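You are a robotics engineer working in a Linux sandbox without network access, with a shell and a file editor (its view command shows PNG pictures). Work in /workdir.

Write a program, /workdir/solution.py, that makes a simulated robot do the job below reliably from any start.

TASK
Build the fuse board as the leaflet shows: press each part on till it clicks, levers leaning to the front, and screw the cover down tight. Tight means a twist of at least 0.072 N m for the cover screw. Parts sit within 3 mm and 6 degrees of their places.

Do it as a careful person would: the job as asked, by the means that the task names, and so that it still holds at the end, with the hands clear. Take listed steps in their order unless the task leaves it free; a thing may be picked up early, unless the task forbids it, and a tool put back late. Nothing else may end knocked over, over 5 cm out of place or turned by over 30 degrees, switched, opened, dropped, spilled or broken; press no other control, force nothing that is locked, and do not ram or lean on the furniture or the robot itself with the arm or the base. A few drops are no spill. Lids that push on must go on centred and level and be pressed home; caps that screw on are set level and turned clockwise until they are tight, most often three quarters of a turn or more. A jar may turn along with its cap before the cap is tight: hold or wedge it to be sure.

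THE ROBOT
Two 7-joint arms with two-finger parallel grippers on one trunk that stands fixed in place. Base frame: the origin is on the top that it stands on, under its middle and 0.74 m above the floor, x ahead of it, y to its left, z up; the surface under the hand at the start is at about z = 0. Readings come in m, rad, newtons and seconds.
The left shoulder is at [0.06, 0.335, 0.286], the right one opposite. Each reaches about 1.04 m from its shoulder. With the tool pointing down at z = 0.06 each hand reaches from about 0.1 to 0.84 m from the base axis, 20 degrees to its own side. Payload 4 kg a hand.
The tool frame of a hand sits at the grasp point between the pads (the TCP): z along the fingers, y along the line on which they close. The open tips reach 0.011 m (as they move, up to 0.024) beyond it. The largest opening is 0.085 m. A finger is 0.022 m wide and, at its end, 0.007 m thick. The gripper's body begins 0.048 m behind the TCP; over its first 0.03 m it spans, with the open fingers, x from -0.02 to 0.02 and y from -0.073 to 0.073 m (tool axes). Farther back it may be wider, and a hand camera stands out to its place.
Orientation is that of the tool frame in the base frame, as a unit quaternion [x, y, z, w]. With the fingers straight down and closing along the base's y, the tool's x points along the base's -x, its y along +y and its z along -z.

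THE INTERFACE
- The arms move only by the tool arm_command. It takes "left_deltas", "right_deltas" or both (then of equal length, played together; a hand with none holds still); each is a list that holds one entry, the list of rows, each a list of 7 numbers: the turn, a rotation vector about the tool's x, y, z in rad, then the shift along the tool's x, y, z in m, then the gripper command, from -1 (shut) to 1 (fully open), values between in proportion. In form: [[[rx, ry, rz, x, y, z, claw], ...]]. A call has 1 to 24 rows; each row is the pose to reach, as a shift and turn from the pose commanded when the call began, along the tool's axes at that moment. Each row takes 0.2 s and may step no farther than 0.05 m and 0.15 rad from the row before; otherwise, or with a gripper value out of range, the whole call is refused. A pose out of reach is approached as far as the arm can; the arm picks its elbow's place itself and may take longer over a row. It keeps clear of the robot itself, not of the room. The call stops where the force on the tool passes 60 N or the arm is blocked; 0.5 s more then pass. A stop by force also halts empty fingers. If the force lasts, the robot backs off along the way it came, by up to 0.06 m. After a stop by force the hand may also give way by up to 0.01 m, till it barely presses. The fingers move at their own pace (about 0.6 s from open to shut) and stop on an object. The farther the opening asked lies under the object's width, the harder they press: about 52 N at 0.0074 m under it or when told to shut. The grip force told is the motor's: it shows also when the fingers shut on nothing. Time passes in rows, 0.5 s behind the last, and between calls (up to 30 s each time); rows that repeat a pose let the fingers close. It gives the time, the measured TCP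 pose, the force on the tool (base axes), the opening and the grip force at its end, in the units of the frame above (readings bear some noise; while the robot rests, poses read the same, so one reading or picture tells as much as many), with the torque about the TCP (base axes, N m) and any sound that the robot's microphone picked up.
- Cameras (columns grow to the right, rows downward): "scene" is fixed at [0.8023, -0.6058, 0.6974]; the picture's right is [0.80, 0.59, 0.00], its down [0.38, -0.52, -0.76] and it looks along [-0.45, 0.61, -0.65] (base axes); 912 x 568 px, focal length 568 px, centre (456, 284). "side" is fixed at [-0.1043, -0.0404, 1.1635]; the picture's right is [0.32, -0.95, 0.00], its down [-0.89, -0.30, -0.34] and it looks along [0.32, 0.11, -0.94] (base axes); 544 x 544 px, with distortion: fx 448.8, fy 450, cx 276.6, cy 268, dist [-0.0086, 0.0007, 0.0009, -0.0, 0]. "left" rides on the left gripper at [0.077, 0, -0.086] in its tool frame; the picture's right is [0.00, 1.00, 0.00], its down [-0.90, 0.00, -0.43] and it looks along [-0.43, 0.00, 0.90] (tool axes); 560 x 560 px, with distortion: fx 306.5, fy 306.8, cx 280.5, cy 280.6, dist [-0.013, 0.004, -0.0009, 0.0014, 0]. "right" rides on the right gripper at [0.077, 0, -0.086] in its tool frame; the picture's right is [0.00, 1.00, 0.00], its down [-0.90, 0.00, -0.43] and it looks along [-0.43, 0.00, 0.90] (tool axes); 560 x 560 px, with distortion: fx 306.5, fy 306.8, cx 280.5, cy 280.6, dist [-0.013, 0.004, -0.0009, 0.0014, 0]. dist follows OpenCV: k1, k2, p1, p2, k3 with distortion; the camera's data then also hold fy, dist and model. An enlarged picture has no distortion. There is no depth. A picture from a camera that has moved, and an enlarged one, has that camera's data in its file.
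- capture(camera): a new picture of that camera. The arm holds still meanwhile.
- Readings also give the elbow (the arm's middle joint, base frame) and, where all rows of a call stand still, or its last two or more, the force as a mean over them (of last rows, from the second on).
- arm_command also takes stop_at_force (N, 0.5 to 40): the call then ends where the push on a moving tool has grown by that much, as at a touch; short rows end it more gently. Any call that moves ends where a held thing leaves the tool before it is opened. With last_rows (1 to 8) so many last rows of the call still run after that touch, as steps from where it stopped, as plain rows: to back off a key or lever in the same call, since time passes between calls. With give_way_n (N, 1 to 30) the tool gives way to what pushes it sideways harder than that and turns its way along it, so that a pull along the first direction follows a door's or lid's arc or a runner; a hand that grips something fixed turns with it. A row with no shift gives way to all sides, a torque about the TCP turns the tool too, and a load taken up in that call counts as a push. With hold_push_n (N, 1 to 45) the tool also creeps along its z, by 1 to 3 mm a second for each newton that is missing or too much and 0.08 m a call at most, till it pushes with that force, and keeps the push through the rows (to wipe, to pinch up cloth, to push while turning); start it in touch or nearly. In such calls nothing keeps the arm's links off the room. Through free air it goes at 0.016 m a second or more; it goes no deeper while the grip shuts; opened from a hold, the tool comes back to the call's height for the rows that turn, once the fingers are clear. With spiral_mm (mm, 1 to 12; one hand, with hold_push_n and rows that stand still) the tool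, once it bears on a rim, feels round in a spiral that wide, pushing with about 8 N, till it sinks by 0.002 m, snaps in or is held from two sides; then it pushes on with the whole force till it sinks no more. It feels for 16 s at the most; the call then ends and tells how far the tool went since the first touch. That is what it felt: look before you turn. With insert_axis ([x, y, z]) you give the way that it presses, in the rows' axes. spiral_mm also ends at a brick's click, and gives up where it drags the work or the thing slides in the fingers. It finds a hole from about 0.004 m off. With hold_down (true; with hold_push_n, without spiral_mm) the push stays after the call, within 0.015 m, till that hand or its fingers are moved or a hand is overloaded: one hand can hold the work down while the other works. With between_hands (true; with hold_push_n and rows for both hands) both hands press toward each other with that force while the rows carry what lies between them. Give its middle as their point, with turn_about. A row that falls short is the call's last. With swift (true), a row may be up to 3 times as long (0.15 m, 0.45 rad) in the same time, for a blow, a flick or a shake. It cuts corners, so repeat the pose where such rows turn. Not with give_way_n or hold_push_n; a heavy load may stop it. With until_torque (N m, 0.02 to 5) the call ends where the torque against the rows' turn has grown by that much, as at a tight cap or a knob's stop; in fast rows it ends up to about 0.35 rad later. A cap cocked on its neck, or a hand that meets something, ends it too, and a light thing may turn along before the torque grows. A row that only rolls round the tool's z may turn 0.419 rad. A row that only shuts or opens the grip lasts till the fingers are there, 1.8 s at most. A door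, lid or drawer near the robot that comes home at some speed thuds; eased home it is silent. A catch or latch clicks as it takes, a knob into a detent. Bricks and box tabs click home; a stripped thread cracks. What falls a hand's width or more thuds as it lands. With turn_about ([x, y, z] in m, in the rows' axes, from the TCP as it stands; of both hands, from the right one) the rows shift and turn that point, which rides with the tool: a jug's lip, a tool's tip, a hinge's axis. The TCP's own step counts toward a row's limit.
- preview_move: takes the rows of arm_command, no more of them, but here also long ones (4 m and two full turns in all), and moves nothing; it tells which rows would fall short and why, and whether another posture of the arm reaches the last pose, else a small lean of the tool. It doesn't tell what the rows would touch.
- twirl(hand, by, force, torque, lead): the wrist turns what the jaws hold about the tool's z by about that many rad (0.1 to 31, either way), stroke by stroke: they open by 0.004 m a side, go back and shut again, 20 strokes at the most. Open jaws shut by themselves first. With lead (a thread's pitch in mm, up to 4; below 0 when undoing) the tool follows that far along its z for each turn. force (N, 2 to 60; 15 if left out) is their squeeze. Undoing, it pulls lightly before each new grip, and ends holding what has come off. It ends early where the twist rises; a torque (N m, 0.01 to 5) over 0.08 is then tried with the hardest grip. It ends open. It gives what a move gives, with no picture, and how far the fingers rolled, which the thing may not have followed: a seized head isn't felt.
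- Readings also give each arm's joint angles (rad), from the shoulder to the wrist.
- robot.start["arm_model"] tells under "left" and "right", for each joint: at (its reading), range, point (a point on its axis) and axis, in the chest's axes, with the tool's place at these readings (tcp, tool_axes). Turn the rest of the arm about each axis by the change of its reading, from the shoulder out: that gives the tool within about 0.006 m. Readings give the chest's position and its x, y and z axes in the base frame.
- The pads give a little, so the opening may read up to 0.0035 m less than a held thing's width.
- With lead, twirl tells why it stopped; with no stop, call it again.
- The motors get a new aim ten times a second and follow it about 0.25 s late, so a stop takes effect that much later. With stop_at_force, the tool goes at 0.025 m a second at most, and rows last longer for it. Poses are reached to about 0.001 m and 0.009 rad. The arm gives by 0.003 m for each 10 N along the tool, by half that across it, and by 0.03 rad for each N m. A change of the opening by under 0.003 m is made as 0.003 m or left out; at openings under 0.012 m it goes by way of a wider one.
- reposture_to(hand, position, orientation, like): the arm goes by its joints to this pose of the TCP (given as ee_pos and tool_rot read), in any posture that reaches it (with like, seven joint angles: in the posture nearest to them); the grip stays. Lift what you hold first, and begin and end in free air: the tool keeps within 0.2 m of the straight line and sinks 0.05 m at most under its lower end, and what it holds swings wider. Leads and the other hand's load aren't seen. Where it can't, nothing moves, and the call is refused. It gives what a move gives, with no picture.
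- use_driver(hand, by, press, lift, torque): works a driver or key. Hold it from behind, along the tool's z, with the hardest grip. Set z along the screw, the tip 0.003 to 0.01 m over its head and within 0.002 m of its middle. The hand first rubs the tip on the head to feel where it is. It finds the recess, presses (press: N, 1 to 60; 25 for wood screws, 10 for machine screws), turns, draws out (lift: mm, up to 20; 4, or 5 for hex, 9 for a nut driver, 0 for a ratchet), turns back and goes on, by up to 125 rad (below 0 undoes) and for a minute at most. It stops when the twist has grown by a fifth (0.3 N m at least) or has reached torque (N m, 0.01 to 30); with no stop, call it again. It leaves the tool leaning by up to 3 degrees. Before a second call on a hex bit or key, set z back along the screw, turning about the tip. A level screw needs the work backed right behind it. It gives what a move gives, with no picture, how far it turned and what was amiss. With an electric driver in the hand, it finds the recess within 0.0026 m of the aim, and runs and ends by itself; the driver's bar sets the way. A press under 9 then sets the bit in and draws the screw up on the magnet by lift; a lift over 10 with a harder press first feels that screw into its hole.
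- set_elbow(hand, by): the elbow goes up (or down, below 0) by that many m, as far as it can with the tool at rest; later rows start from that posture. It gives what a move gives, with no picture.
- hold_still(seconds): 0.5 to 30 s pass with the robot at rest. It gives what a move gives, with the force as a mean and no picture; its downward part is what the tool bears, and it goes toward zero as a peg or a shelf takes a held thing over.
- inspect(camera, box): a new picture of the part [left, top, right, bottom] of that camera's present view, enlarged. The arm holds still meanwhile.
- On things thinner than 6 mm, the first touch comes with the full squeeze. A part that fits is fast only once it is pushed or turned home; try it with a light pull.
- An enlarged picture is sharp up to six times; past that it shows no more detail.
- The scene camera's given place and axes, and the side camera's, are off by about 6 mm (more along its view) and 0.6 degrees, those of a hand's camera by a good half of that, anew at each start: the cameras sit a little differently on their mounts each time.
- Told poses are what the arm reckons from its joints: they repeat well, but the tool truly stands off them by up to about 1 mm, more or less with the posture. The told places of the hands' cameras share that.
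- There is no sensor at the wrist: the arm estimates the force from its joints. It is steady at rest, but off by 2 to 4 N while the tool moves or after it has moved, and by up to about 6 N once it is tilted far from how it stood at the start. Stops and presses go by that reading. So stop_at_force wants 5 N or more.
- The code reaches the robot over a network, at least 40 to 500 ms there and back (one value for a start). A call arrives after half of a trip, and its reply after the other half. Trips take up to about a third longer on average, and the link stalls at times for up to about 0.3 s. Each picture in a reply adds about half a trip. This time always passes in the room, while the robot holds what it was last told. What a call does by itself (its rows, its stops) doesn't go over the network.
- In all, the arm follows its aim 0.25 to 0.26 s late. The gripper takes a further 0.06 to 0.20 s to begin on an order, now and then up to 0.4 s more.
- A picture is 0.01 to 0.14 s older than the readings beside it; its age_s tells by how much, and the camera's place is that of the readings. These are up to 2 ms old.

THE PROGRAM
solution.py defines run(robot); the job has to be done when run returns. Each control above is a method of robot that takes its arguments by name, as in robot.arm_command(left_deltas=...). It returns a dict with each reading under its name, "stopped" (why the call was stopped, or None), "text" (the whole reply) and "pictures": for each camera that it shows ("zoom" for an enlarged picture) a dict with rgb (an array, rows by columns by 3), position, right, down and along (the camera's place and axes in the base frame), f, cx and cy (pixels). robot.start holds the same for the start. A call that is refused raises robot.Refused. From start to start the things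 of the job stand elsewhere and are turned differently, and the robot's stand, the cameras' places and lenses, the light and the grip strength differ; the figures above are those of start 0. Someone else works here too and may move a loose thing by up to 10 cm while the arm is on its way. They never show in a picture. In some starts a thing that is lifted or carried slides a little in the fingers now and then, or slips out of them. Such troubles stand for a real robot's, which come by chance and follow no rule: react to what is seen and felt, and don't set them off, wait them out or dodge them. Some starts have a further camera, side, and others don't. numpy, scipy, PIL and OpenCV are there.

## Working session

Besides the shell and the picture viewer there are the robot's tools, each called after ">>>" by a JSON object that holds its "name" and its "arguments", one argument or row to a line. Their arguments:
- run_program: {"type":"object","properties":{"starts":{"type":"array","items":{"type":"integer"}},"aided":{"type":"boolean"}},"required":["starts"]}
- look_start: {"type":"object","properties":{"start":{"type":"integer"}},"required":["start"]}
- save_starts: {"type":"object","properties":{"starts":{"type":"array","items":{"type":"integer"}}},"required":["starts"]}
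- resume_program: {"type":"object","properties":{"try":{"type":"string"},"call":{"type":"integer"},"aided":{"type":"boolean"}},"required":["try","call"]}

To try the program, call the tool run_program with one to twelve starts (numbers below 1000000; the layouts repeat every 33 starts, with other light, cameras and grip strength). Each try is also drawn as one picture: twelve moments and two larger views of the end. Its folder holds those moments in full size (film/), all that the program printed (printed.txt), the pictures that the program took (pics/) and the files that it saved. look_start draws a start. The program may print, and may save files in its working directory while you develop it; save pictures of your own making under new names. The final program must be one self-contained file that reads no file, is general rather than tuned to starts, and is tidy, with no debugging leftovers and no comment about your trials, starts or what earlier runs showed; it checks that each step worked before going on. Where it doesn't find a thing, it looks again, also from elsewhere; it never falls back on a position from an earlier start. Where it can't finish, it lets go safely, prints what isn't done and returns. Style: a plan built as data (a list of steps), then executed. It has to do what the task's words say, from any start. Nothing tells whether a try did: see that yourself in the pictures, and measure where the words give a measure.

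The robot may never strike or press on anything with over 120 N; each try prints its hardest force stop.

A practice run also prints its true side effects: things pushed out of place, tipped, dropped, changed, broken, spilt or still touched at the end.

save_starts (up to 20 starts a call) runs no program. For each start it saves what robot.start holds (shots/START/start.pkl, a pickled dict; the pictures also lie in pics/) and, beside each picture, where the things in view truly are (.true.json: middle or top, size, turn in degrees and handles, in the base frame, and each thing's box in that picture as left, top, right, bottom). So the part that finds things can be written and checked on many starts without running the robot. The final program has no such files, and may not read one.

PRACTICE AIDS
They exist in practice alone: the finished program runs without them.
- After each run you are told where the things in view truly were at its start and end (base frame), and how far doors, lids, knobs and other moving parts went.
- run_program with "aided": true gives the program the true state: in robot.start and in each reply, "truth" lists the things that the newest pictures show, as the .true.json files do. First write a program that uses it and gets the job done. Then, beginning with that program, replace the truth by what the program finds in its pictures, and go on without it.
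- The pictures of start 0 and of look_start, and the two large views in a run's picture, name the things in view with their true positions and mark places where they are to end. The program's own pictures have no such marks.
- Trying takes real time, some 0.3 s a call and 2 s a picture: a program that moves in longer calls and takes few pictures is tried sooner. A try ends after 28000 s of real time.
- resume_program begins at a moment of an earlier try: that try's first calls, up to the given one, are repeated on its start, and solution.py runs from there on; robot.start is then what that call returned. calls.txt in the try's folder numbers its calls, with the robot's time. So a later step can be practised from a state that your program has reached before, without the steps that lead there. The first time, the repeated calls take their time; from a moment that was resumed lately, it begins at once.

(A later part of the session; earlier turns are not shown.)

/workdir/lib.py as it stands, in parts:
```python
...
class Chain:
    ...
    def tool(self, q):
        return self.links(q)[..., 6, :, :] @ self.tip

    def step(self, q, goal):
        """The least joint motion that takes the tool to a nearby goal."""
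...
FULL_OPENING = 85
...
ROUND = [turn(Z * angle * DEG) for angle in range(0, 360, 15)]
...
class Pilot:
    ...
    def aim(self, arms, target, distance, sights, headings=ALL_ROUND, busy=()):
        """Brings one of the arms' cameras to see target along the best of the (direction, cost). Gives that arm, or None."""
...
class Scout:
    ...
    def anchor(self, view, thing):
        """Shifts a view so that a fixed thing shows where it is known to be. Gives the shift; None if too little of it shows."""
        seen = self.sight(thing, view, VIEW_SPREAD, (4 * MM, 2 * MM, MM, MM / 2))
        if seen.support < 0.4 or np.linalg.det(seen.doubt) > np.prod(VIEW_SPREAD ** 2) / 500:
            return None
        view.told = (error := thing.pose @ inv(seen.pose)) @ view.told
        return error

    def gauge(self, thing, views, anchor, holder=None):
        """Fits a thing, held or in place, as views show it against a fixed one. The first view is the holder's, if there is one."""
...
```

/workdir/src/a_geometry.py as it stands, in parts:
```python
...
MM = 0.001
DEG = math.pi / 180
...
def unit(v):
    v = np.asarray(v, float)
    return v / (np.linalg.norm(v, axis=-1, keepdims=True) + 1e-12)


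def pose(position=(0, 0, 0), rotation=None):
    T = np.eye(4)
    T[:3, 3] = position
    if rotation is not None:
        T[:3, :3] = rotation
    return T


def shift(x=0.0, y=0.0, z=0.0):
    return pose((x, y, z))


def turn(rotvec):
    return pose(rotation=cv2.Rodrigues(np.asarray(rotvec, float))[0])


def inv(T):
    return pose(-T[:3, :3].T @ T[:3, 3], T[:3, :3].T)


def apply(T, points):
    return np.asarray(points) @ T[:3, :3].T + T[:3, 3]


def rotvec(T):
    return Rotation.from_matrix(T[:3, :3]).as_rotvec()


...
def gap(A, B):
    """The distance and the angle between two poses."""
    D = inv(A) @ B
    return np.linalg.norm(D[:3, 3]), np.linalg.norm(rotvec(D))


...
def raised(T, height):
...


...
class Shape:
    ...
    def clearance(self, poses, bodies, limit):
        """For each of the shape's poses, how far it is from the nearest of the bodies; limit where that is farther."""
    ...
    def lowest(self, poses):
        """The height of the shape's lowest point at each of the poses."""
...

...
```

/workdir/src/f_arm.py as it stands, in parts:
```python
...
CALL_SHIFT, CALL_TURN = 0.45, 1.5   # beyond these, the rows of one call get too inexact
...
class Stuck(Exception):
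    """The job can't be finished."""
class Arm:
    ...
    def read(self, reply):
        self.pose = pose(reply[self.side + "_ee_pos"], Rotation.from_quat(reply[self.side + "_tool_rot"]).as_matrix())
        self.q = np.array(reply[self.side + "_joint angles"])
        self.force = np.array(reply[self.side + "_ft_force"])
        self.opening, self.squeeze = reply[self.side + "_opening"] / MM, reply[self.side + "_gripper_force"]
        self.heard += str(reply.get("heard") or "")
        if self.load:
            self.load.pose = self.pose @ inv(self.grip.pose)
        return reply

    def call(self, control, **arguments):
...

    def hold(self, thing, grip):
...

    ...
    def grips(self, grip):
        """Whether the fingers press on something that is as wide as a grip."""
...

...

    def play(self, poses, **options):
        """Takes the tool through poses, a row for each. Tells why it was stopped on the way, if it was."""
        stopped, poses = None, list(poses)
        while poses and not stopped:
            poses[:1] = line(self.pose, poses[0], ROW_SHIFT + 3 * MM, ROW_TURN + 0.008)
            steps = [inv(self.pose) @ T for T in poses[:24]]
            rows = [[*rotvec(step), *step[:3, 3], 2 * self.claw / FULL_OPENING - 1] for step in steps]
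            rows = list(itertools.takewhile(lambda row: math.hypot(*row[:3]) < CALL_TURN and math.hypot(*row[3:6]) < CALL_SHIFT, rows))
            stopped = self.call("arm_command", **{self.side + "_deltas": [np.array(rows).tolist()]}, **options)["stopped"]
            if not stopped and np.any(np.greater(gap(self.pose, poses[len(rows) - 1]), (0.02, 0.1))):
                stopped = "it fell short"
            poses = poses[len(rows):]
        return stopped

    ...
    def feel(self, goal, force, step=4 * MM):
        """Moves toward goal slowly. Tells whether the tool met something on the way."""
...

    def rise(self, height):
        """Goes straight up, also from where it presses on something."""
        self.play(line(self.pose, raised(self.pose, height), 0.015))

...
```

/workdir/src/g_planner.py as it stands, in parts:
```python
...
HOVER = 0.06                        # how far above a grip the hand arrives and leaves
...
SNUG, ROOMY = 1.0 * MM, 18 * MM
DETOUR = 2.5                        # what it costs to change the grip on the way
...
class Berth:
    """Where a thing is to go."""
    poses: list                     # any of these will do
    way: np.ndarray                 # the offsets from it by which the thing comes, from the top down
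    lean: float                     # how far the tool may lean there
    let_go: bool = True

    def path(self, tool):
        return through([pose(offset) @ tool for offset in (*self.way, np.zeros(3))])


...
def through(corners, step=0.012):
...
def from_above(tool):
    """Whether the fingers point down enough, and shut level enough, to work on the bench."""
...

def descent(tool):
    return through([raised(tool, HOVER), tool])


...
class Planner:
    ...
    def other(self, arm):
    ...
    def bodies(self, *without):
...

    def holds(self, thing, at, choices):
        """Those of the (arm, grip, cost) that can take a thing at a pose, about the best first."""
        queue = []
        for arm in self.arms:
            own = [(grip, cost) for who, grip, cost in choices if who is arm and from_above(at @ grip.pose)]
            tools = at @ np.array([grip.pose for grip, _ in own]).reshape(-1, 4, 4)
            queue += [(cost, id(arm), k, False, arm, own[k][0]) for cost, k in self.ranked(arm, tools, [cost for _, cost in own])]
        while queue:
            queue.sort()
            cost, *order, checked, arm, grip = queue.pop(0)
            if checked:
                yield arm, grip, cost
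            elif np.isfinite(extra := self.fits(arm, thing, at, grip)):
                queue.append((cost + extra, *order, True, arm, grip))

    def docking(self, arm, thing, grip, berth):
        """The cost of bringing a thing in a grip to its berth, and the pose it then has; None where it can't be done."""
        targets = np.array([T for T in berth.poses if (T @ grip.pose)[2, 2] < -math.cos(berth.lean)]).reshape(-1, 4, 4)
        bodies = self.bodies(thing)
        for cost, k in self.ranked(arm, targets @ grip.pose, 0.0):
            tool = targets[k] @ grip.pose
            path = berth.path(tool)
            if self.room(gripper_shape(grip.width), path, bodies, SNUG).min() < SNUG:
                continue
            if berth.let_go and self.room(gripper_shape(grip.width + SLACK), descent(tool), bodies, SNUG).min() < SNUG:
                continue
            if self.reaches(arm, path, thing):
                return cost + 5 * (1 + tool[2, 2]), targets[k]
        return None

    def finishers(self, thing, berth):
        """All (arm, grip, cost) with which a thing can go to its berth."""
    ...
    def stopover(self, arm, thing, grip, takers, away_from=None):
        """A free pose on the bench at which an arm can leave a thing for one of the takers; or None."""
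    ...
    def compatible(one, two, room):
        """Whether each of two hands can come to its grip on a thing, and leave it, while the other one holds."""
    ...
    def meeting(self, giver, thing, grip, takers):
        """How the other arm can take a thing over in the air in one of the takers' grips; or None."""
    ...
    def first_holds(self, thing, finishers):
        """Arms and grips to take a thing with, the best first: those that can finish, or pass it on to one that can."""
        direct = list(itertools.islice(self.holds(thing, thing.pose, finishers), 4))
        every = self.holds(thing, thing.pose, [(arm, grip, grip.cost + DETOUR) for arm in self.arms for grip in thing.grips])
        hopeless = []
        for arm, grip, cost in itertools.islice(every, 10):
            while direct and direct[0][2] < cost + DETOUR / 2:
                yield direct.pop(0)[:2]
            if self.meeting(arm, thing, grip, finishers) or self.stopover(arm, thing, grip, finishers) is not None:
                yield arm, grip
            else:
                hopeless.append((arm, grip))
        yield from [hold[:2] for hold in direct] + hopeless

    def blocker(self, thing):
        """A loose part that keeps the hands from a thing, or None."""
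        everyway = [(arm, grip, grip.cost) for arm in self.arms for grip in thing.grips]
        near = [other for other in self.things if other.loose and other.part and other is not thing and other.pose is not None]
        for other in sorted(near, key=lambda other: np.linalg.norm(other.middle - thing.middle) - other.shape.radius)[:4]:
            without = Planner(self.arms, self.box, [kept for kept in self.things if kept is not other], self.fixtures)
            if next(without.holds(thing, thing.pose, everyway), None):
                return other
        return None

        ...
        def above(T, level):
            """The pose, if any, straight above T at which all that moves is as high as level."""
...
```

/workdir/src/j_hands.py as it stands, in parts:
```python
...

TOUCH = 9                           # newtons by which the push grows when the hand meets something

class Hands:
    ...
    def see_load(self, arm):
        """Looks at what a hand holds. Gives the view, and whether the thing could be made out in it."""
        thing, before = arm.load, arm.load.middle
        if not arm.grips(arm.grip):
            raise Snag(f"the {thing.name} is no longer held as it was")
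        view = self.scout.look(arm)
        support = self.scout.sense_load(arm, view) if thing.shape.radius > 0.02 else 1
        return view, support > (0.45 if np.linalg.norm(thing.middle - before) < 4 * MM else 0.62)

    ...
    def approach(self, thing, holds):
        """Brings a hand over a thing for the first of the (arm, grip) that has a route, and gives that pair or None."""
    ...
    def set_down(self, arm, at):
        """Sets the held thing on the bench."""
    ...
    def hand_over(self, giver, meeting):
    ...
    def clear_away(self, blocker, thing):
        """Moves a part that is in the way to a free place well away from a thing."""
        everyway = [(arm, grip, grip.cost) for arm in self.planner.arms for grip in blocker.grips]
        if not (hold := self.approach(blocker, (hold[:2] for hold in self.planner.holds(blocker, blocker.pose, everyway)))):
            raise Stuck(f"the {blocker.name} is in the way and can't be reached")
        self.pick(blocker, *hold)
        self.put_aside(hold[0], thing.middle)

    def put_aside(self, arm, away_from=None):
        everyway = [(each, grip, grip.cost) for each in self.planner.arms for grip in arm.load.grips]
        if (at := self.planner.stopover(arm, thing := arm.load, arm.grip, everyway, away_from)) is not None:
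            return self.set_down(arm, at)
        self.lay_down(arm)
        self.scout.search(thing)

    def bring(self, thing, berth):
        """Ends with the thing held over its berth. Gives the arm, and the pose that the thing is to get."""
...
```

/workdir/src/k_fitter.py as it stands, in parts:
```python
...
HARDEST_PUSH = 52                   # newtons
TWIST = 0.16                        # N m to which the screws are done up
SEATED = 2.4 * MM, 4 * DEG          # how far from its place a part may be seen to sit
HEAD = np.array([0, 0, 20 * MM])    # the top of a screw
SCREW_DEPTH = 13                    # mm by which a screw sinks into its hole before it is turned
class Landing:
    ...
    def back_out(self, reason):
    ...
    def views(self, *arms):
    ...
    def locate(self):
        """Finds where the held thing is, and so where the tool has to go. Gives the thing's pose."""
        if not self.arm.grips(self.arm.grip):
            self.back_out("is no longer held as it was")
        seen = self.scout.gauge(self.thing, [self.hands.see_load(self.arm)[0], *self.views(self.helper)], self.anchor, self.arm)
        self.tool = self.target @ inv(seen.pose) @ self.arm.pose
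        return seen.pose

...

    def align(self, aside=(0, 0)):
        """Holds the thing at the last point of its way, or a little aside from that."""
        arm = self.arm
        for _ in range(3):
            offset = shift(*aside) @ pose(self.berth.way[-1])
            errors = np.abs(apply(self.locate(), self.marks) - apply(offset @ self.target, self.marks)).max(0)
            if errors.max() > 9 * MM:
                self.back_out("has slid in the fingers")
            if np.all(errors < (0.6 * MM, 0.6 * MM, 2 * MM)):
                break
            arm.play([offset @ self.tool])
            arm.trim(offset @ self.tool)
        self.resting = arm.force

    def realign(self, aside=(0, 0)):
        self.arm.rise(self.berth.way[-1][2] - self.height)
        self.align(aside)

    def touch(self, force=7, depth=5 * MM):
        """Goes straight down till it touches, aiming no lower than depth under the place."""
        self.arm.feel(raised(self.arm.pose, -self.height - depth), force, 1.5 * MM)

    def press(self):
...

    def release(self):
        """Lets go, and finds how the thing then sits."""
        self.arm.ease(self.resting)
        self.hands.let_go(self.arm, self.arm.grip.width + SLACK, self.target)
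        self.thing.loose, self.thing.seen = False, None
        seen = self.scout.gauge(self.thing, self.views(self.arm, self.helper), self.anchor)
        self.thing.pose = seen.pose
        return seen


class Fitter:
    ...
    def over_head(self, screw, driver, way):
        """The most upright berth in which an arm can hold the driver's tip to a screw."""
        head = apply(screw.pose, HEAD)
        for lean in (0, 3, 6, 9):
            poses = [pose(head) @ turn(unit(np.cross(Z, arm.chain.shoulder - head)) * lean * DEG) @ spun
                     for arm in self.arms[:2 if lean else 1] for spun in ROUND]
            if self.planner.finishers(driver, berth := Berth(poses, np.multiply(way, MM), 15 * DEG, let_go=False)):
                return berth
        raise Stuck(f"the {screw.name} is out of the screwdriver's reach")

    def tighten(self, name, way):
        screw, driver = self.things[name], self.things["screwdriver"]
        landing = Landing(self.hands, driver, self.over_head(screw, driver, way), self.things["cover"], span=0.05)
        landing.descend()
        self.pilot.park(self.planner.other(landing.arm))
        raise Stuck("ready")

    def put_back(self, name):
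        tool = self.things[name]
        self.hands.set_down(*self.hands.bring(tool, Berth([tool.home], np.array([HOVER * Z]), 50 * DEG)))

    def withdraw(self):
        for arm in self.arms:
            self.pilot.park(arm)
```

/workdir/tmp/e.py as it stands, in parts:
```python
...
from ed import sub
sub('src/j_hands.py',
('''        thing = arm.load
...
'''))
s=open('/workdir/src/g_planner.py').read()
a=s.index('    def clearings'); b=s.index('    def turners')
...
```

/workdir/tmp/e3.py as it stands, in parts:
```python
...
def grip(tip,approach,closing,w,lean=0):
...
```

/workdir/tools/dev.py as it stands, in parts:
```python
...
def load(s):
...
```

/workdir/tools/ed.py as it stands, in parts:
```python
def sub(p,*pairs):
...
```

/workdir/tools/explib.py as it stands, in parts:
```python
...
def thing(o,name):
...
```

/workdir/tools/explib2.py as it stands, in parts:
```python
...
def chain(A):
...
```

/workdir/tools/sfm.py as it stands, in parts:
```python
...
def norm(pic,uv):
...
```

```bash
cd /workdir; cut -c1-170 runs/040_start0/trace.txt | grep '##'
```

```text
[156 340s] ## top tip [-0.1 -2.2 20.1] told [-0.2 -1.1 20.4] in tool [  1.8  -0.8 170.4] axis [-0.2  0.6] [(0.074, -60.0)]
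[159 342s] ## 0 tip [-0.1  0.3  3.7] told [0.  1.3 5.4] in tool [  1.8  -0.6 171.9] axis [-0.2  0.1] [(0.074, -60.0)]
[164 359s] ## q [ 0.2 -0.1  0.2  2.1  0.   1.1 -2.4]
[165 360s] ## over tip [0.4 0.2] z 3.73 F [0. 0. 0.] T [0.11, 0.03, 0.16] q7 -2.35  None
[166 362s] ## touch tip [-0.2 -0.2] z -0.87 F [-0.7  1.4  0.2] T [0.02, -0.04, 0.18] q7 -2.34  stopped in row 6 (left hand): the force on the tool changed 
[167 363s] ## pressed tip [-0.2 -0.3] z -0.87 F [-1.4  1.8  9.3] T [0.09, 0.12, 0.1] q7 -2.34  None
[169 369s] ## 135 tip [-0.5  0.7] z -1.86 F [-1.2  1.   6. ] T [0.23, 0.39, 0.22] q7 -0.02  None
[171 374s] ## 135 tip [ 0.4 -0.2] z -2.18 F [-1.3  1.1  8.5] T [0.45, 0.33, 0.18] q7 2.32  None
[172 374s] ## stroke 0 -1.31 [(0.074, 47.0)]
[178 388s] ## over tip [ 0.1 -0.5] z 3.73 F [0. 0. 0.] T [0.05, -0.2, 0.22] q7 -2.33  None
[179 390s] ## touch tip [-0.6  0. ] z -2.27 F [-0.1 -0.1  3.3] T [0.1, -0.07, 0.07] q7 -2.33  stopped in row 6 (left hand): the force on the tool changed 
[180 391s] ## pressed tip [-0.5  0.1] z -2.37 F [-2.4  0.9 13.1] T [0.25, 0.04, 0.2] q7 -2.32  None
[182 396s] ## 135 tip [-0.6  0.7] z -2.57 F [-1.   1.1 11.9] T [0.21, 0.28, 0.2] q7 -0.01  None
[184 402s] ## 135 tip [0.4 0.3] z -2.87 F [-0.6  0.4 10.5] T [0.07, 0.11, 0.12] q7 2.35  None
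[185 402s] ## stroke 1 -0.50 [(0.073, 137.0)]
[191 415s] ## over tip [-1.2 -0.1] z 2.43 F [0. 0. 0.] T [0.07, -0.05, -0.01] q7 -2.32  None
[192 417s] ## touch tip [-0.4 -0.1] z -3.07 F [-0.7  0.9  2.3] T [0.04, -0.09, 0.17] q7 -2.32  stopped in row 6 (left hand): the force on the tool changed 
[193 419s] ## pressed tip [-0.4 -0.2] z -2.87 F [-1.4  0.5 10.4] T [0.14, 0.22, 0.09] q7 -2.32  None
[195 424s] ## 135 tip [-0.   0.5] z -3.17 F [-0.4  1.9 10.4] T [0.2, 0.45, 0.16] q7 -0.01  None
[197 430s] ## 135 tip [-0.  -0.1] z -3.68 F [ 0.2  0.1 10.3] T [0.24, 0.28, -0.02] q7 2.33  None
[198 430s] ## stroke 2 -0.81 [(0.073, -132.0)]
[204 443s] ## over tip [1.3 0.3] z 2.22 F [0. 0. 0.] T [0.03, -0.13, 0.2] q7 -2.31  None
[205 445s] ## touch tip [-0.6  0. ] z -3.67 F [1.  1.3 3.6] T [0.02, 0.3, 0.1] q7 -2.32  stopped in row 6 (left hand): the force on the tool changed 
[206 446s] ## pressed tip [-0.4  0.1] z -3.67 F [-0.8  1.9  9.6] T [0.08, 0.38, 0.23] q7 -2.32  None
[208 452s] ## 135 tip [-0.1  0.4] z -3.87 F [-1.6  1.5 11.4] T [0.19, 0.29, 0.06] q7 -0.00  None
[210 458s] ## 135 tip [-0.3 -0.4] z -4.37 F [-1.5  2.4 10.6] T [-0.03, 0.2, 0.06] q7 2.36  None
[211 458s] ## stroke 3 -0.70 [(0.072, -41.0)]
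[217 471s] ## over tip [ 0.2 -2. ] z 0.24 F [0. 0. 0.] T [-0.08, -0.11, 0.05] q7 -2.31  None
[218 472s] ## touch tip [-0.2 -1.7] z -1.26 F [-1.1 -1.1  1.4] T [0.16, -0.17, 0.06] q7 -2.31  stopped in row 5 (left hand): the force on the tool changed 
[219 474s] ## pressed tip [-0.1 -1.8] z -1.16 F [-1.1 -2.8 10.8] T [0.01, 0.24, 0.19] q7 -2.31  None
[221 480s] ## 135 tip [0.3 0.4] z -3.37 F [-0.2  2.1 10.3] T [0.3, 0.15, 0.26] q7 0.00  None
[223 485s] ## 135 tip [-1.  -0.5] z -4.57 F [-1.4  0.6  8.2] T [0.29, 0.35, 0.08] q7 2.37  None
[224 485s] ## stroke 4 -3.41 [(0.072, 136.0)]
[230 498s] ## over tip [-0.9  0.2] z 0.13 F [0. 0. 0.] T [0.01, -0.1, 0.21] q7 -2.31  None
[231 500s] ## touch tip [-1.2  1.2] z -3.37 F [-0.3 -0.9  0.3] T [0.22, 0.01, 0.12] q7 -2.32  stopped in row 5 (left hand): the force on the tool changed 
[232 502s] ## pressed tip [-0.7  0.9] z -4.47 F [-2.4 -0.1 10.7] T [0.17, 0.14, 0.07] q7 -2.33  None
[234 507s] ## 135 tip [1.  0.4] z -4.96 F [-0.6  1.2 11.9] T [0.15, 0.12, 0.11] q7 -0.01  None
[236 513s] ## 135 tip [-0.8 -0.4] z -5.27 F [-2.1 -0.9 10.8] T [0.06, 0.32, 0.24] q7 2.34  None
[237 513s] ## stroke 5 -0.81 [(0.071, -133.0)]
[243 526s] ## over tip [1.4 0. ] z 0.72 F [0. 0. 0.] T [0.0, 0.06, 0.19] q7 -2.32  None
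[244 528s] ## touch tip [-0.7  0.5] z -5.28 F [-0.7 -1.1  1.3] T [0.09, 0.03, 0.14] q7 -2.33  stopped in row 8 (left hand): the force on the tool changed 
[245 530s] ## pressed tip [-0.6  0.5] z -5.27 F [-1.8 -0.9  8.6] T [0.09, 0.22, 0.16] q7 -2.33  None
[246 531s] ## 27 tip [-0.7  1.2] z -5.26 F [-3.   1.  10.5] T [0.04, 0.22, 0.17] q7 -1.85  None
[247 533s] ## 27 tip [-0.3  1.3] z -5.36 F [-1.5 -0.4  9.3] T [0.19, 0.2, 0.2] q7 -1.39  None
[248 534s] ## 27 tip [0.4 1. ] z -5.46 F [-1.1  0.7  9.9] T [-0.1, 0.16, 0.15] q7 -0.93  None
[249 536s] ## 27 tip [0.6 0.8] z -5.66 F [-1.2 -0.4  9.1] T [0.19, 0.1, 0.06] q7 -0.47  None
[250 538s] ## 27 tip [0.8 0.6] z -5.66 F [-0.9 -0.5  9.8] T [0.01, 0.26, 0.18] q7 -0.01  None
[251 539s] ## 27 tip [0.6 0. ] z -5.67 F [-0.8 -1.2  8.2] T [0.08, 0.15, 0.12] q7 0.45  None
[252 541s] ## 27 tip [ 0.6 -0.3] z -5.97 F [-0.5 -1.4  9. ] T [0.04, 0.31, 0.09] q7 0.93  None
[253 542s] ## 27 tip [ 0.1 -0.6] z -5.98 F [-1.7 -3.1  9.4] T [-0.01, 0.39, 0.28] q7 1.40  None
[254 544s] ## 27 tip [-0.3 -0.6] z -6.08 F [-1.  -0.7 10.1] T [0.05, 0.23, 0.23] q7 1.87  None
[255 545s] ## 27 tip [-0.  -0.6] z -5.98 F [-2.3 -2.2  9.3] T [-0.04, 0.28, 0.11] q7 2.35  None
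[256 545s] ## stroke 6 -0.70 [(0.07, -42.0)]
[262 559s] ## over tip [-0.4  0.4] z -0.37 F [0. 0. 0.] T [0.01, -0.1, 0.13] q7 -2.32  None
[263 561s] ## touch tip [-0.9  0.2] z -6.07 F [-0.5  0.2  1.2] T [-0.03, -0.05, 0.25] q7 -2.32  stopped in row 7 (left hand): the force on the tool changed 
[264 562s] ## pressed tip [-0.8  0.2] z -5.86 F [-1.2 -0.6 10.9] T [0.17, 0.17, 0.16] q7 -2.32  None
[264 562s] ## state18
[265 564s] ## 27 tip [-0.6  0.7] z -5.96 F [-1.4 -0.2 11. ] T [-0.08, 0.11, 0.18] q7 -1.85  None
[266 565s] ## 27 tip [-0.3  0.9] z -6.06 F [-0.9  1.   8.2] T [0.27, 0.22, 0.17] q7 -1.39  None
[267 567s] ## 27 tip [-0.5  0.9] z -6.05 F [-1.1 -0.9 10.7] T [0.15, 0.1, 0.14] q7 -0.92  None
[268 568s] ## 27 tip [0.3 1.1] z -6.06 F [-0.8  0.4 11.3] T [0.18, 0.39, 0.16] q7 -0.46  None
[269 570s] ## 27 tip [0.5 0.5] z -6.26 F [-0.7  0.7 10.7] T [-0.04, 0.19, 0.1] q7 -0.01  None
[270 572s] ## 27 tip [0.5 0.3] z -6.17 F [ 0.9  0.1 10.1] T [0.01, 0.19, 0.06] q7 0.46  None
[271 573s] ## 27 tip [ 0.4 -0.3] z -6.17 F [ 0.3 -0.2  8.7] T [0.08, 0.24, 0.18] q7 0.93  None
[272 575s] ## 27 tip [ 0.2 -0.5] z -6.18 F [-1.2 -0.1 11.5] T [0.03, 0.19, 0.13] q7 1.40  None
[273 576s] ## 27 tip [ 0.  -0.8] z -6.48 F [-0.7  0.2  9.9] T [-0.18, 0.27, 0.19] q7 1.87  None
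[274 578s] ## 27 tip [-0.  -0.4] z -6.48 F [ 0.3 -0.7  9.7] T [-0.04, 0.27, 0.09] q7 2.35  None
[275 578s] ## stroke 7 -0.61 [(0.07, 48.0)]
[281 591s] ## over tip [-0.5  1. ] z -1.68 F [0. 0. 0.] T [0.02, 0.07, 0.02] q7 -2.32  None
[282 593s] ## touch tip [-0.8  0. ] z -6.67 F [-1.5 -0.3  2.3] T [0.17, -0.01, 0.15] q7 -2.32  stopped in row 7 (left hand): the force on the tool changed 
[283 595s] ## pressed tip [-0.8  0.2] z -6.67 F [-2.9  0.2 12.5] T [0.34, 0.22, 0.14] q7 -2.31  None
[284 596s] ## 27 tip [-0.6  0.8] z -6.67 F [-1.9  0.6  9.3] T [0.08, 0.22, 0.13] q7 -1.85  None
[285 598s] ## 27 tip [-0.5  0.9] z -6.77 F [-3.2  1.8 12.5] T [0.03, 0.26, 0.12] q7 -1.38  None
[286 599s] ## 27 tip [-0.2  0.6] z -6.76 F [-2.8  0.7 12.4] T [0.25, 0.22, 0.11] q7 -0.92  None
[287 601s] ## 27 tip [-0.1  0.8] z -6.66 F [-2.5  0.4  9.1] T [0.32, 0.01, 0.12] q7 -0.46  None
[288 603s] ## 27 tip [0.1 0.6] z -6.77 F [-1.6  1.  11.8] T [0.28, 0.37, 0.25] q7 -0.00  None
[289 604s] ## 27 tip [0.3 0.2] z -6.77 F [-2.8  1.3 11.7] T [0.1, -0.05, 0.57] q7 0.45  None
[290 606s] ## 27 tip [ 0.1 -0. ] z -6.78 F [-1.4  0.  10.6] T [0.08, 0.19, 0.77] q7 0.91  None
[291 607s] ## 27 tip [ 0.1 -0.4] z -6.88 F [-2.4 -0.3 13.3] T [0.15, 0.12, 1.05] q7 1.37  None
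[292 609s] ## 27 tip [ 0.1 -0.6] z -6.57 F [-1.9 -0.5 10.5] T [-0.11, 0.28, 1.32] q7 1.85  None
[293 611s] ## 27 tip [ 0.1 -0.2] z -6.87 F [-1.9  0.4 10.2] T [-0.07, 0.18, 1.47] q7 2.32  None
[294 611s] ## stroke 8 -0.20 [(0.07, 145.0)]
```

```bash
cd /workdir
cat > tmp/ed1.py <<'E'
import sys; sys.path.insert(0,'tools')
from ed import sub
sub('src/f_arm.py',
('''        self.force = np.array(reply[self.side + "_ft_force"])
''','''        self.force, self.torque = np.array(reply[self.side + "_ft_force"]), np.array(reply[self.side + "_wrist_torque"])
'''),
('''    def play(self, poses, **options):
        """Takes the tool through poses, a row for each. Tells why it was stopped on the way, if it was."""
''','''    def step(self, steps, **options):
        """One call, with a row for each step from the present aim. Tells why it was stopped on the way, if it was."""
        rows = np.array([[*rotvec(step), *step[:3, 3], 2 * self.claw / FULL_OPENING - 1] for step in steps])
        return self.call("arm_command", **{self.side + "_deltas": [rows.tolist()]}, **options)["stopped"]

    def play(self, poses, **options):
        """The same through any number of poses."""
'''),
('''            steps = [inv(self.pose) @ T for T in poses[:24]]
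            rows = [[*rotvec(step), *step[:3, 3], 2 * self.claw / FULL_OPENING - 1] for step in steps]
            rows = list(itertools.takewhile(lambda row: math.hypot(*row[:3]) < CALL_TURN and math.hypot(*row[3:6]) < CALL_SHIFT, rows))
            stopped = self.call("arm_command", **{self.side + "_deltas": [np.array(rows).tolist()]}, **options)["stopped"]
            if not stopped and np.any(np.greater(gap(self.pose, poses[len(rows) - 1]), (0.02, 0.1))):
                stopped = "it fell short"
            poses = poses[len(rows):]
''','''            near = list(itertools.takewhile(lambda T: np.all(np.less(gap(self.pose, T), (CALL_SHIFT, CALL_TURN))), poses[:24]))
            stopped = self.step(inv(self.pose) @ np.array(near), **options)
            if not stopped and np.any(np.greater(gap(self.pose, near[-1]), (0.02, 0.1))):
                stopped = "it fell short"
            poses = poses[len(near):]
'''),
('''    def rise(self, height):''','''    def roll(self, angle, **options):
        """Turns the load clockwise about its own z, as seen from above."""
        angles = np.linspace(0, angle, math.ceil(abs(angle) / 0.14) + 1)[1:]
        return self.step([inv(self.grip.pose) @ turn(-Z * each) @ self.grip.pose for each in angles], **options)

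    def rise(self, height):'''))
sub('src/g_planner.py',
('''    let_go: bool = True

    def path(self, tool):
        return through([pose(offset) @ tool for offset in (*self.way, np.zeros(3))])
''','''    roll: float = 0.0               # how far the tool has to roll there; a thing that isn't rolled is let go

    def path(self, tool):
        rolled = [tool @ turn(Z * angle) for angle in np.arange(0.25, self.roll + 0.25, 0.25)]
        return np.array([*through([pose(offset) @ tool for offset in (*self.way, np.zeros(3))]), *rolled])
'''),
('''            if berth.let_go and self''','''            if not berth.roll and self'''))
sub('src/j_hands.py',
('''        everyway = [(each, grip, grip.cost) for each in self.planner.arms for grip in arm.load.grips]
        if (at := self.planner.stopover(arm, thing := arm.load, arm.grip, everyway, away_from)) is not None:
            return self.set_down(arm, at)
''','''        planner, thing = self.planner, arm.load
        everyway = planner.everyway(thing)
        if not resting_grip(thing, arm.grip):
            if meeting := planner.meeting(arm, thing, arm.grip, [hold for hold in everyway if resting_grip(thing, hold[1])]):
                self.hand_over(arm, meeting)
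                arm = planner.other(arm)
        if (at := planner.stopover(arm, thing, arm.grip, everyway, away_from)) is not None:
            return self.set_down(arm, at)
'''),
('''        everyway = [(arm, grip, grip.cost) for arm in self.planner.arms for grip in blocker.grips]
        if not (hold := self.approach(blocker, (hold[:2] for hold in self.planner.holds(blocker, blocker.pose, everyway)))):
''','''        holds = self.planner.holds(blocker, blocker.pose, self.planner.everyway(blocker))
        if not (hold := self.approach(blocker, (hold[:2] for hold in holds))):
'''))
sub('src/g_planner.py',
('''def descent(tool):''','''def resting_grip(thing, grip):
    """Whether a thing in a grip can be set down in one of the ways in which it usually lies."""
    return any(from_above(rest @ grip.pose) for rest in thing.rests)


def descent(tool):'''),
('''    def holds(self, thing, at, choices):''','''    def everyway(self, thing, extra=0.0):
        """All (arm, grip, cost) that there are for a thing."""
        return [(arm, grip, grip.cost + extra) for arm in self.arms for grip in thing.grips]

    def holds(self, thing, at, choices):'''),
('''        return [(arm, grip, grip.cost) for arm in self.arms for grip in thing.grips if any(from_above(rest @ grip.pose) for rest in rests)] \\
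            or [(arm, grip, grip.cost) for arm in self.arms for grip in thing.grips
                if any(who is not arm and self.compatible(grip, theirs, 4 * SNUG) for who, theirs, _ in finishers)]
''','''        return [hold for hold in self.everyway(thing) if any(from_above(rest @ hold[1].pose) for rest in rests)] \\
            or [(arm, grip, cost) for arm, grip, cost in self.everyway(thing)
                if any(who is not arm and self.compatible(grip, theirs, 4 * SNUG) for who, theirs, _ in finishers)]
'''),
('''self.holds(thing, thing.pose, [(arm, grip, grip.cost + DETOUR) for arm in self.arms for grip in thing.grips])''','''self.holds(thing, thing.pose, self.everyway(thing, DETOUR))'''),
('''        everyway = [(arm, grip, grip.cost) for arm in self.arms for grip in thing.grips]
        near =''','''        near ='''),
('''without.holds(thing, thing.pose, everyway)''','''without.holds(thing, thing.pose, self.everyway(thing))'''))
sub('src/k_fitter.py',
('''TWIST = 0.16                        # N m to which the screws are done up
''','''TWIST = 0.3                         # N m to which the screws are done up: well over the noise of the reading
DRIVER_PUSH = 12                    # newtons
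STROKE, STROKES = 270 * DEG, 14     # of the screwdriver
RECESS, THREAD = 1.6 * MM, 4.8 * MM     # how deep the driver's tip goes into a head, and how far a screw is turned down
'''),
('''        seen = self.scout.gauge(self.thing, [self.hands.see_load(self.arm)[0], *self.views(self.helper)], self.anchor, self.arm)
''','''        whole, _ = self.hands.see_load(self.arm)
        own = self.views(self.arm) if self.anchor.shape.radius < SMALL else [whole]
        seen = self.scout.gauge(self.thing, own + self.views(self.helper), self.anchor, self.arm)
'''),
('''    def align(self, aside=(0, 0)):
        """Holds the thing at the last point of its way, or a little aside from that."""
        arm = self.arm
        for _ in range(3):
            offset = shift(*aside) @ pose(self.berth.way[-1])
''','''    def align(self):
        arm, offset = self.arm, pose(self.berth.way[-1])
        for _ in range(3):
'''),
('''    def realign(self, aside=(0, 0)):
        self.arm.rise(self.berth.way[-1][2] - self.height)
        self.align(aside)

    def touch(self, force=7, depth=5 * MM):
        """Goes straight down till it touches, aiming no lower than depth under the place."""
        self.arm.feel(raised(self.arm.pose, -self.height - depth), force, 1.5 * MM)
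''','''    def touch(self, force=7):
        """Goes straight down till it touches, or is a little under the place."""
        self.arm.feel(raised(self.arm.pose, -self.height - 5 * MM), force, 1.5 * MM)
'''),
('''    def release(self):''','''    def wind(self, lowest):
        """Turns the screw under the driver's tip, stroke by stroke, till it is tight. Its head gets no lower than lowest."""
        arm, screw, twists, still = self.arm, self.anchor, [], [np.eye(4)] * 2
        self.touch(5)
        for _ in range(STROKES):
            arm.step(still * 3, hold_push_n=DRIVER_PUSH)
            for _ in range(9):
                twists.append(arm.torque[2])
                stopped = arm.roll(STROKE / 9, hold_push_n=DRIVER_PUSH)
                head, tip = apply(screw.pose, HEAD), self.thing.pose[:3, 3]
                if stopped or not arm.grips(arm.grip) or np.linalg.norm(tip[:2] - head[:2]) > 3.5 * MM:
                    self.back_out("has slid off the head")
                screw.pose = raised(screw.pose, np.clip(tip[2] + RECESS, lowest, head[2]) - head[2])
                if arm.torque[2] > np.median(twists) + TWIST:
                    arm.step(still, hold_push_n=DRIVER_PUSH)
                    if arm.torque[2] > np.median(twists) + 0.8 * TWIST:
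                        arm.roll(-3 * DEG)
                        return arm.rise(self.top - arm.pose[2, 3])
            arm.roll(-3 * DEG)
            arm.step([shift(z=-6 * MM), shift(z=-12 * MM)])
            for _ in range(2):
                arm.roll((3 * DEG - STROKE) / 2)
        self.back_out("doesn't get the screw tight")

    def release(self):'''),
('''        """The most upright berth in which an arm can hold the driver's tip to a screw."""
        head = apply(screw.pose, HEAD)
        for lean in (0, 3, 6, 9):
            poses = [pose(head) @ turn(unit(np.cross(Z, arm.chain.shoulder - head)) * lean * DEG) @ spun
                     for arm in self.arms[:2 if lean else 1] for spun in ROUND]
            if self.planner.finishers(driver, berth := Berth(poses, np.multiply(way, MM), 15 * DEG, let_go=False)):
                return berth
        raise Stuck(f"the {screw.name} is out of the screwdriver's reach")
''','''        """The most upright berth in which the driver can turn a screw; if possible, in the hand that has it."""
        head, holder = apply(screw.pose, HEAD), self.hands.holder(driver)
        berths = [Berth([pose(head) @ turn(unit(np.cross(Z, arm.chain.shoulder - head)) * lean * DEG) @ spun
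                         for arm in self.arms[:2 if lean else 1] for spun in ROUND], np.multiply(way, MM), 15 * DEG, STROKE + 0.2)
                  for lean in (0, 3, 6, 9)]
        kept = (berth for berth in berths if holder and self.planner.docking(holder, driver, holder.grip, berth))
        for berth in itertools.chain(kept, (berth for berth in berths if self.planner.finishers(driver, berth))):
            return berth
        raise Stuck(f"the {screw.name} is out of the screwdriver's reach")
'''),
('''self.over_head(screw, driver, way), self.things["cover"], span=0.05)''','''self.over_head(screw, driver, way), screw, span=0.04)'''),
('''        raise Stuck("ready")
''','''        landing.wind(apply(self.things["cover"].pose, HEAD)[2] + (37 - SCREW_DEPTH) * MM - THREAD)
'''),
('''        tool = self.things[name]
        self.hands.set_down(*self.hands.bring(tool, Berth([tool.home], np.array([HOVER * Z]), 50 * DEG)))
''','''        tool = self.things[name]
        places = tool.home @ np.array([shift(y=aside * MM) for aside in (0, -8, 8, -16, 16)])
        place = places[np.argmax(tool.shape.clearance(places, self.planner.bodies(tool), 0.07))]
        self.hands.set_down(*self.hands.bring(tool, Berth([place], np.array([HOVER * Z]), 66 * DEG)))
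'''))
sub('src/j_hands.py',('''if thing.shape.radius > 0.02 else 1''','''if thing.shape.radius > SMALL else 1'''),
('''TOUCH = 9 ''','''SMALL = 0.02                        # the radius under which a thing shows well only in enlarged pictures
TOUCH = 9 '''))
E
python tmp/ed1.py; echo "dict(resume=('035_start0',16),echo=1)" > tmp/cfg.txt; python tools/build.py tools/devrun.py; sed -n 1,60p src/a_geometry.py
```

```text
import itertools
import math
from dataclasses import dataclass, field, replace
from functools import cache, cached_property, partial

import cv2
import numpy as np
from scipy.optimize import least_squares
from scipy.spatial import ConvexHull
from scipy.spatial.transform import Rotation

MM = 0.001
DEG = math.pi / 180
X, Y, Z = np.eye(3)


# ---------------------------------------------------------------- poses (4 x 4 matrices)

def unit(v):
    v = np.asarray(v, float)
    return v / (np.linalg.norm(v, axis=-1, keepdims=True) + 1e-12)


def pose(position=(0, 0, 0), rotation=None):
    T = np.eye(4)
    T[:3, 3] = position
    if rotation is not None:
        T[:3, :3] = rotation
    return T


def shift(x=0.0, y=0.0, z=0.0):
    return pose((x, y, z))


def turn(rotvec):
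    return pose(rotation=cv2.Rodrigues(np.asarray(rotvec, float))[0])


def inv(T):
    return pose(-T[:3, :3].T @ T[:3, 3], T[:3, :3].T)


def apply(T, points):
    return np.asarray(points) @ T[:3, :3].T + T[:3, 3]


def rotvec(T):
    return Rotation.from_matrix(T[:3, :3]).as_rotvec()


def nudge(T, step):
    """T shifted by step[:3] and turned by step[3:], along its own axes."""
    return T @ pose(step[:3]) @ turn(step[3:])


def gap(A, B):
    """The distance and the angle between two poses."""
    D = inv(A) @ B
    return np.linalg.norm(D[:3, 3]), np.linalg.norm(rotvec(D))
```

>>> {"name": "resume_program", "arguments": {
  "try": "035_start0",
  "call": 124,
  "aided": true
}}

```text
start 0: the program ran to its end; ended at 919 s after 349 calls; force stops 0; side effects: none; picture: runs/041_start0/film.png
truly, at the start (base frame, m): fuse board cover middle [0.384, 0.505, 0.025], turned 88.0 degrees; blank module middle [0.442, -0.008, 0.036], turned -65.0 degrees; green breaker middle [0.142, -0.018, 0.041], turned -115.0 degrees; yellow breaker middle [0.206, -0.271, 0.041], turned -95.0 degrees; grey breaker middle [0.24, -0.212, 0.041], turned -66.0 degrees; blue breaker middle [0.255, -0.07, 0.041], turned -110.0 degrees; purple breaker middle [0.279, -0.138, 0.041], turned -84.0 degrees; earth leakage trip middle [0.479, -0.109, 0.018], turned -103.0 degrees; surge module middle [0.431, -0.243, 0.037], turned -104.0 degrees; main isolator middle [0.451, -0.336, 0.018], turned -152.0 degrees; busbar middle [0.157, 0.599, 0.01], turned -113.0 degrees; green terminal bar middle [0.267, -0.368, 0.008], turned -2.0 degrees; blue terminal bar middle [0.016, -0.146, 0.008], turned -44.0 degrees; cover screw middle [0.225, 0.442, 0.016],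 turned -90.0 degrees; cover screw middle [0.225, 0.398, 0.016], turned -90.0 degrees; green screwdriver middle [0.478, 0.198, 0.015], turned -91.0 degrees
truly, at the end (base frame, m): fuse board cover middle [0.316, 0.185, 0.065], turned -90.0 degrees; blank module middle [0.442, -0.008, 0.036], turned -65.0 degrees; green breaker middle [0.142, -0.018, 0.041], turned -115.0 degrees; yellow breaker middle [0.206, -0.271, 0.041], turned -95.0 degrees; grey breaker middle [0.24, -0.212, 0.041], turned -66.0 degrees; blue breaker middle [0.255, -0.07, 0.041], turned -110.0 degrees; purple breaker middle [0.279, -0.138, 0.041], turned -84.0 degrees; earth leakage trip middle [0.479, -0.109, 0.018], turned -103.0 degrees; surge module middle [0.431, -0.243, 0.037], turned -104.0 degrees; main isolator middle [0.451, -0.336, 0.018], turned -152.0 degrees; busbar middle [0.157, 0.599, 0.01], turned -113.0 degrees; green terminal bar middle [0.267, -0.368, 0.008], turned -2.0 degrees; blue terminal bar middle [0.016, -0.146, 0.008], turned -44.0 degrees; cover screw middle [0.315, 0.062, 0.069], turned 95.0 degrees
STEP 16 tighten the left screw
STEP 17 tighten the right screw
STEP 18 put the screwdriver back
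STEP 19 take the hands away
```

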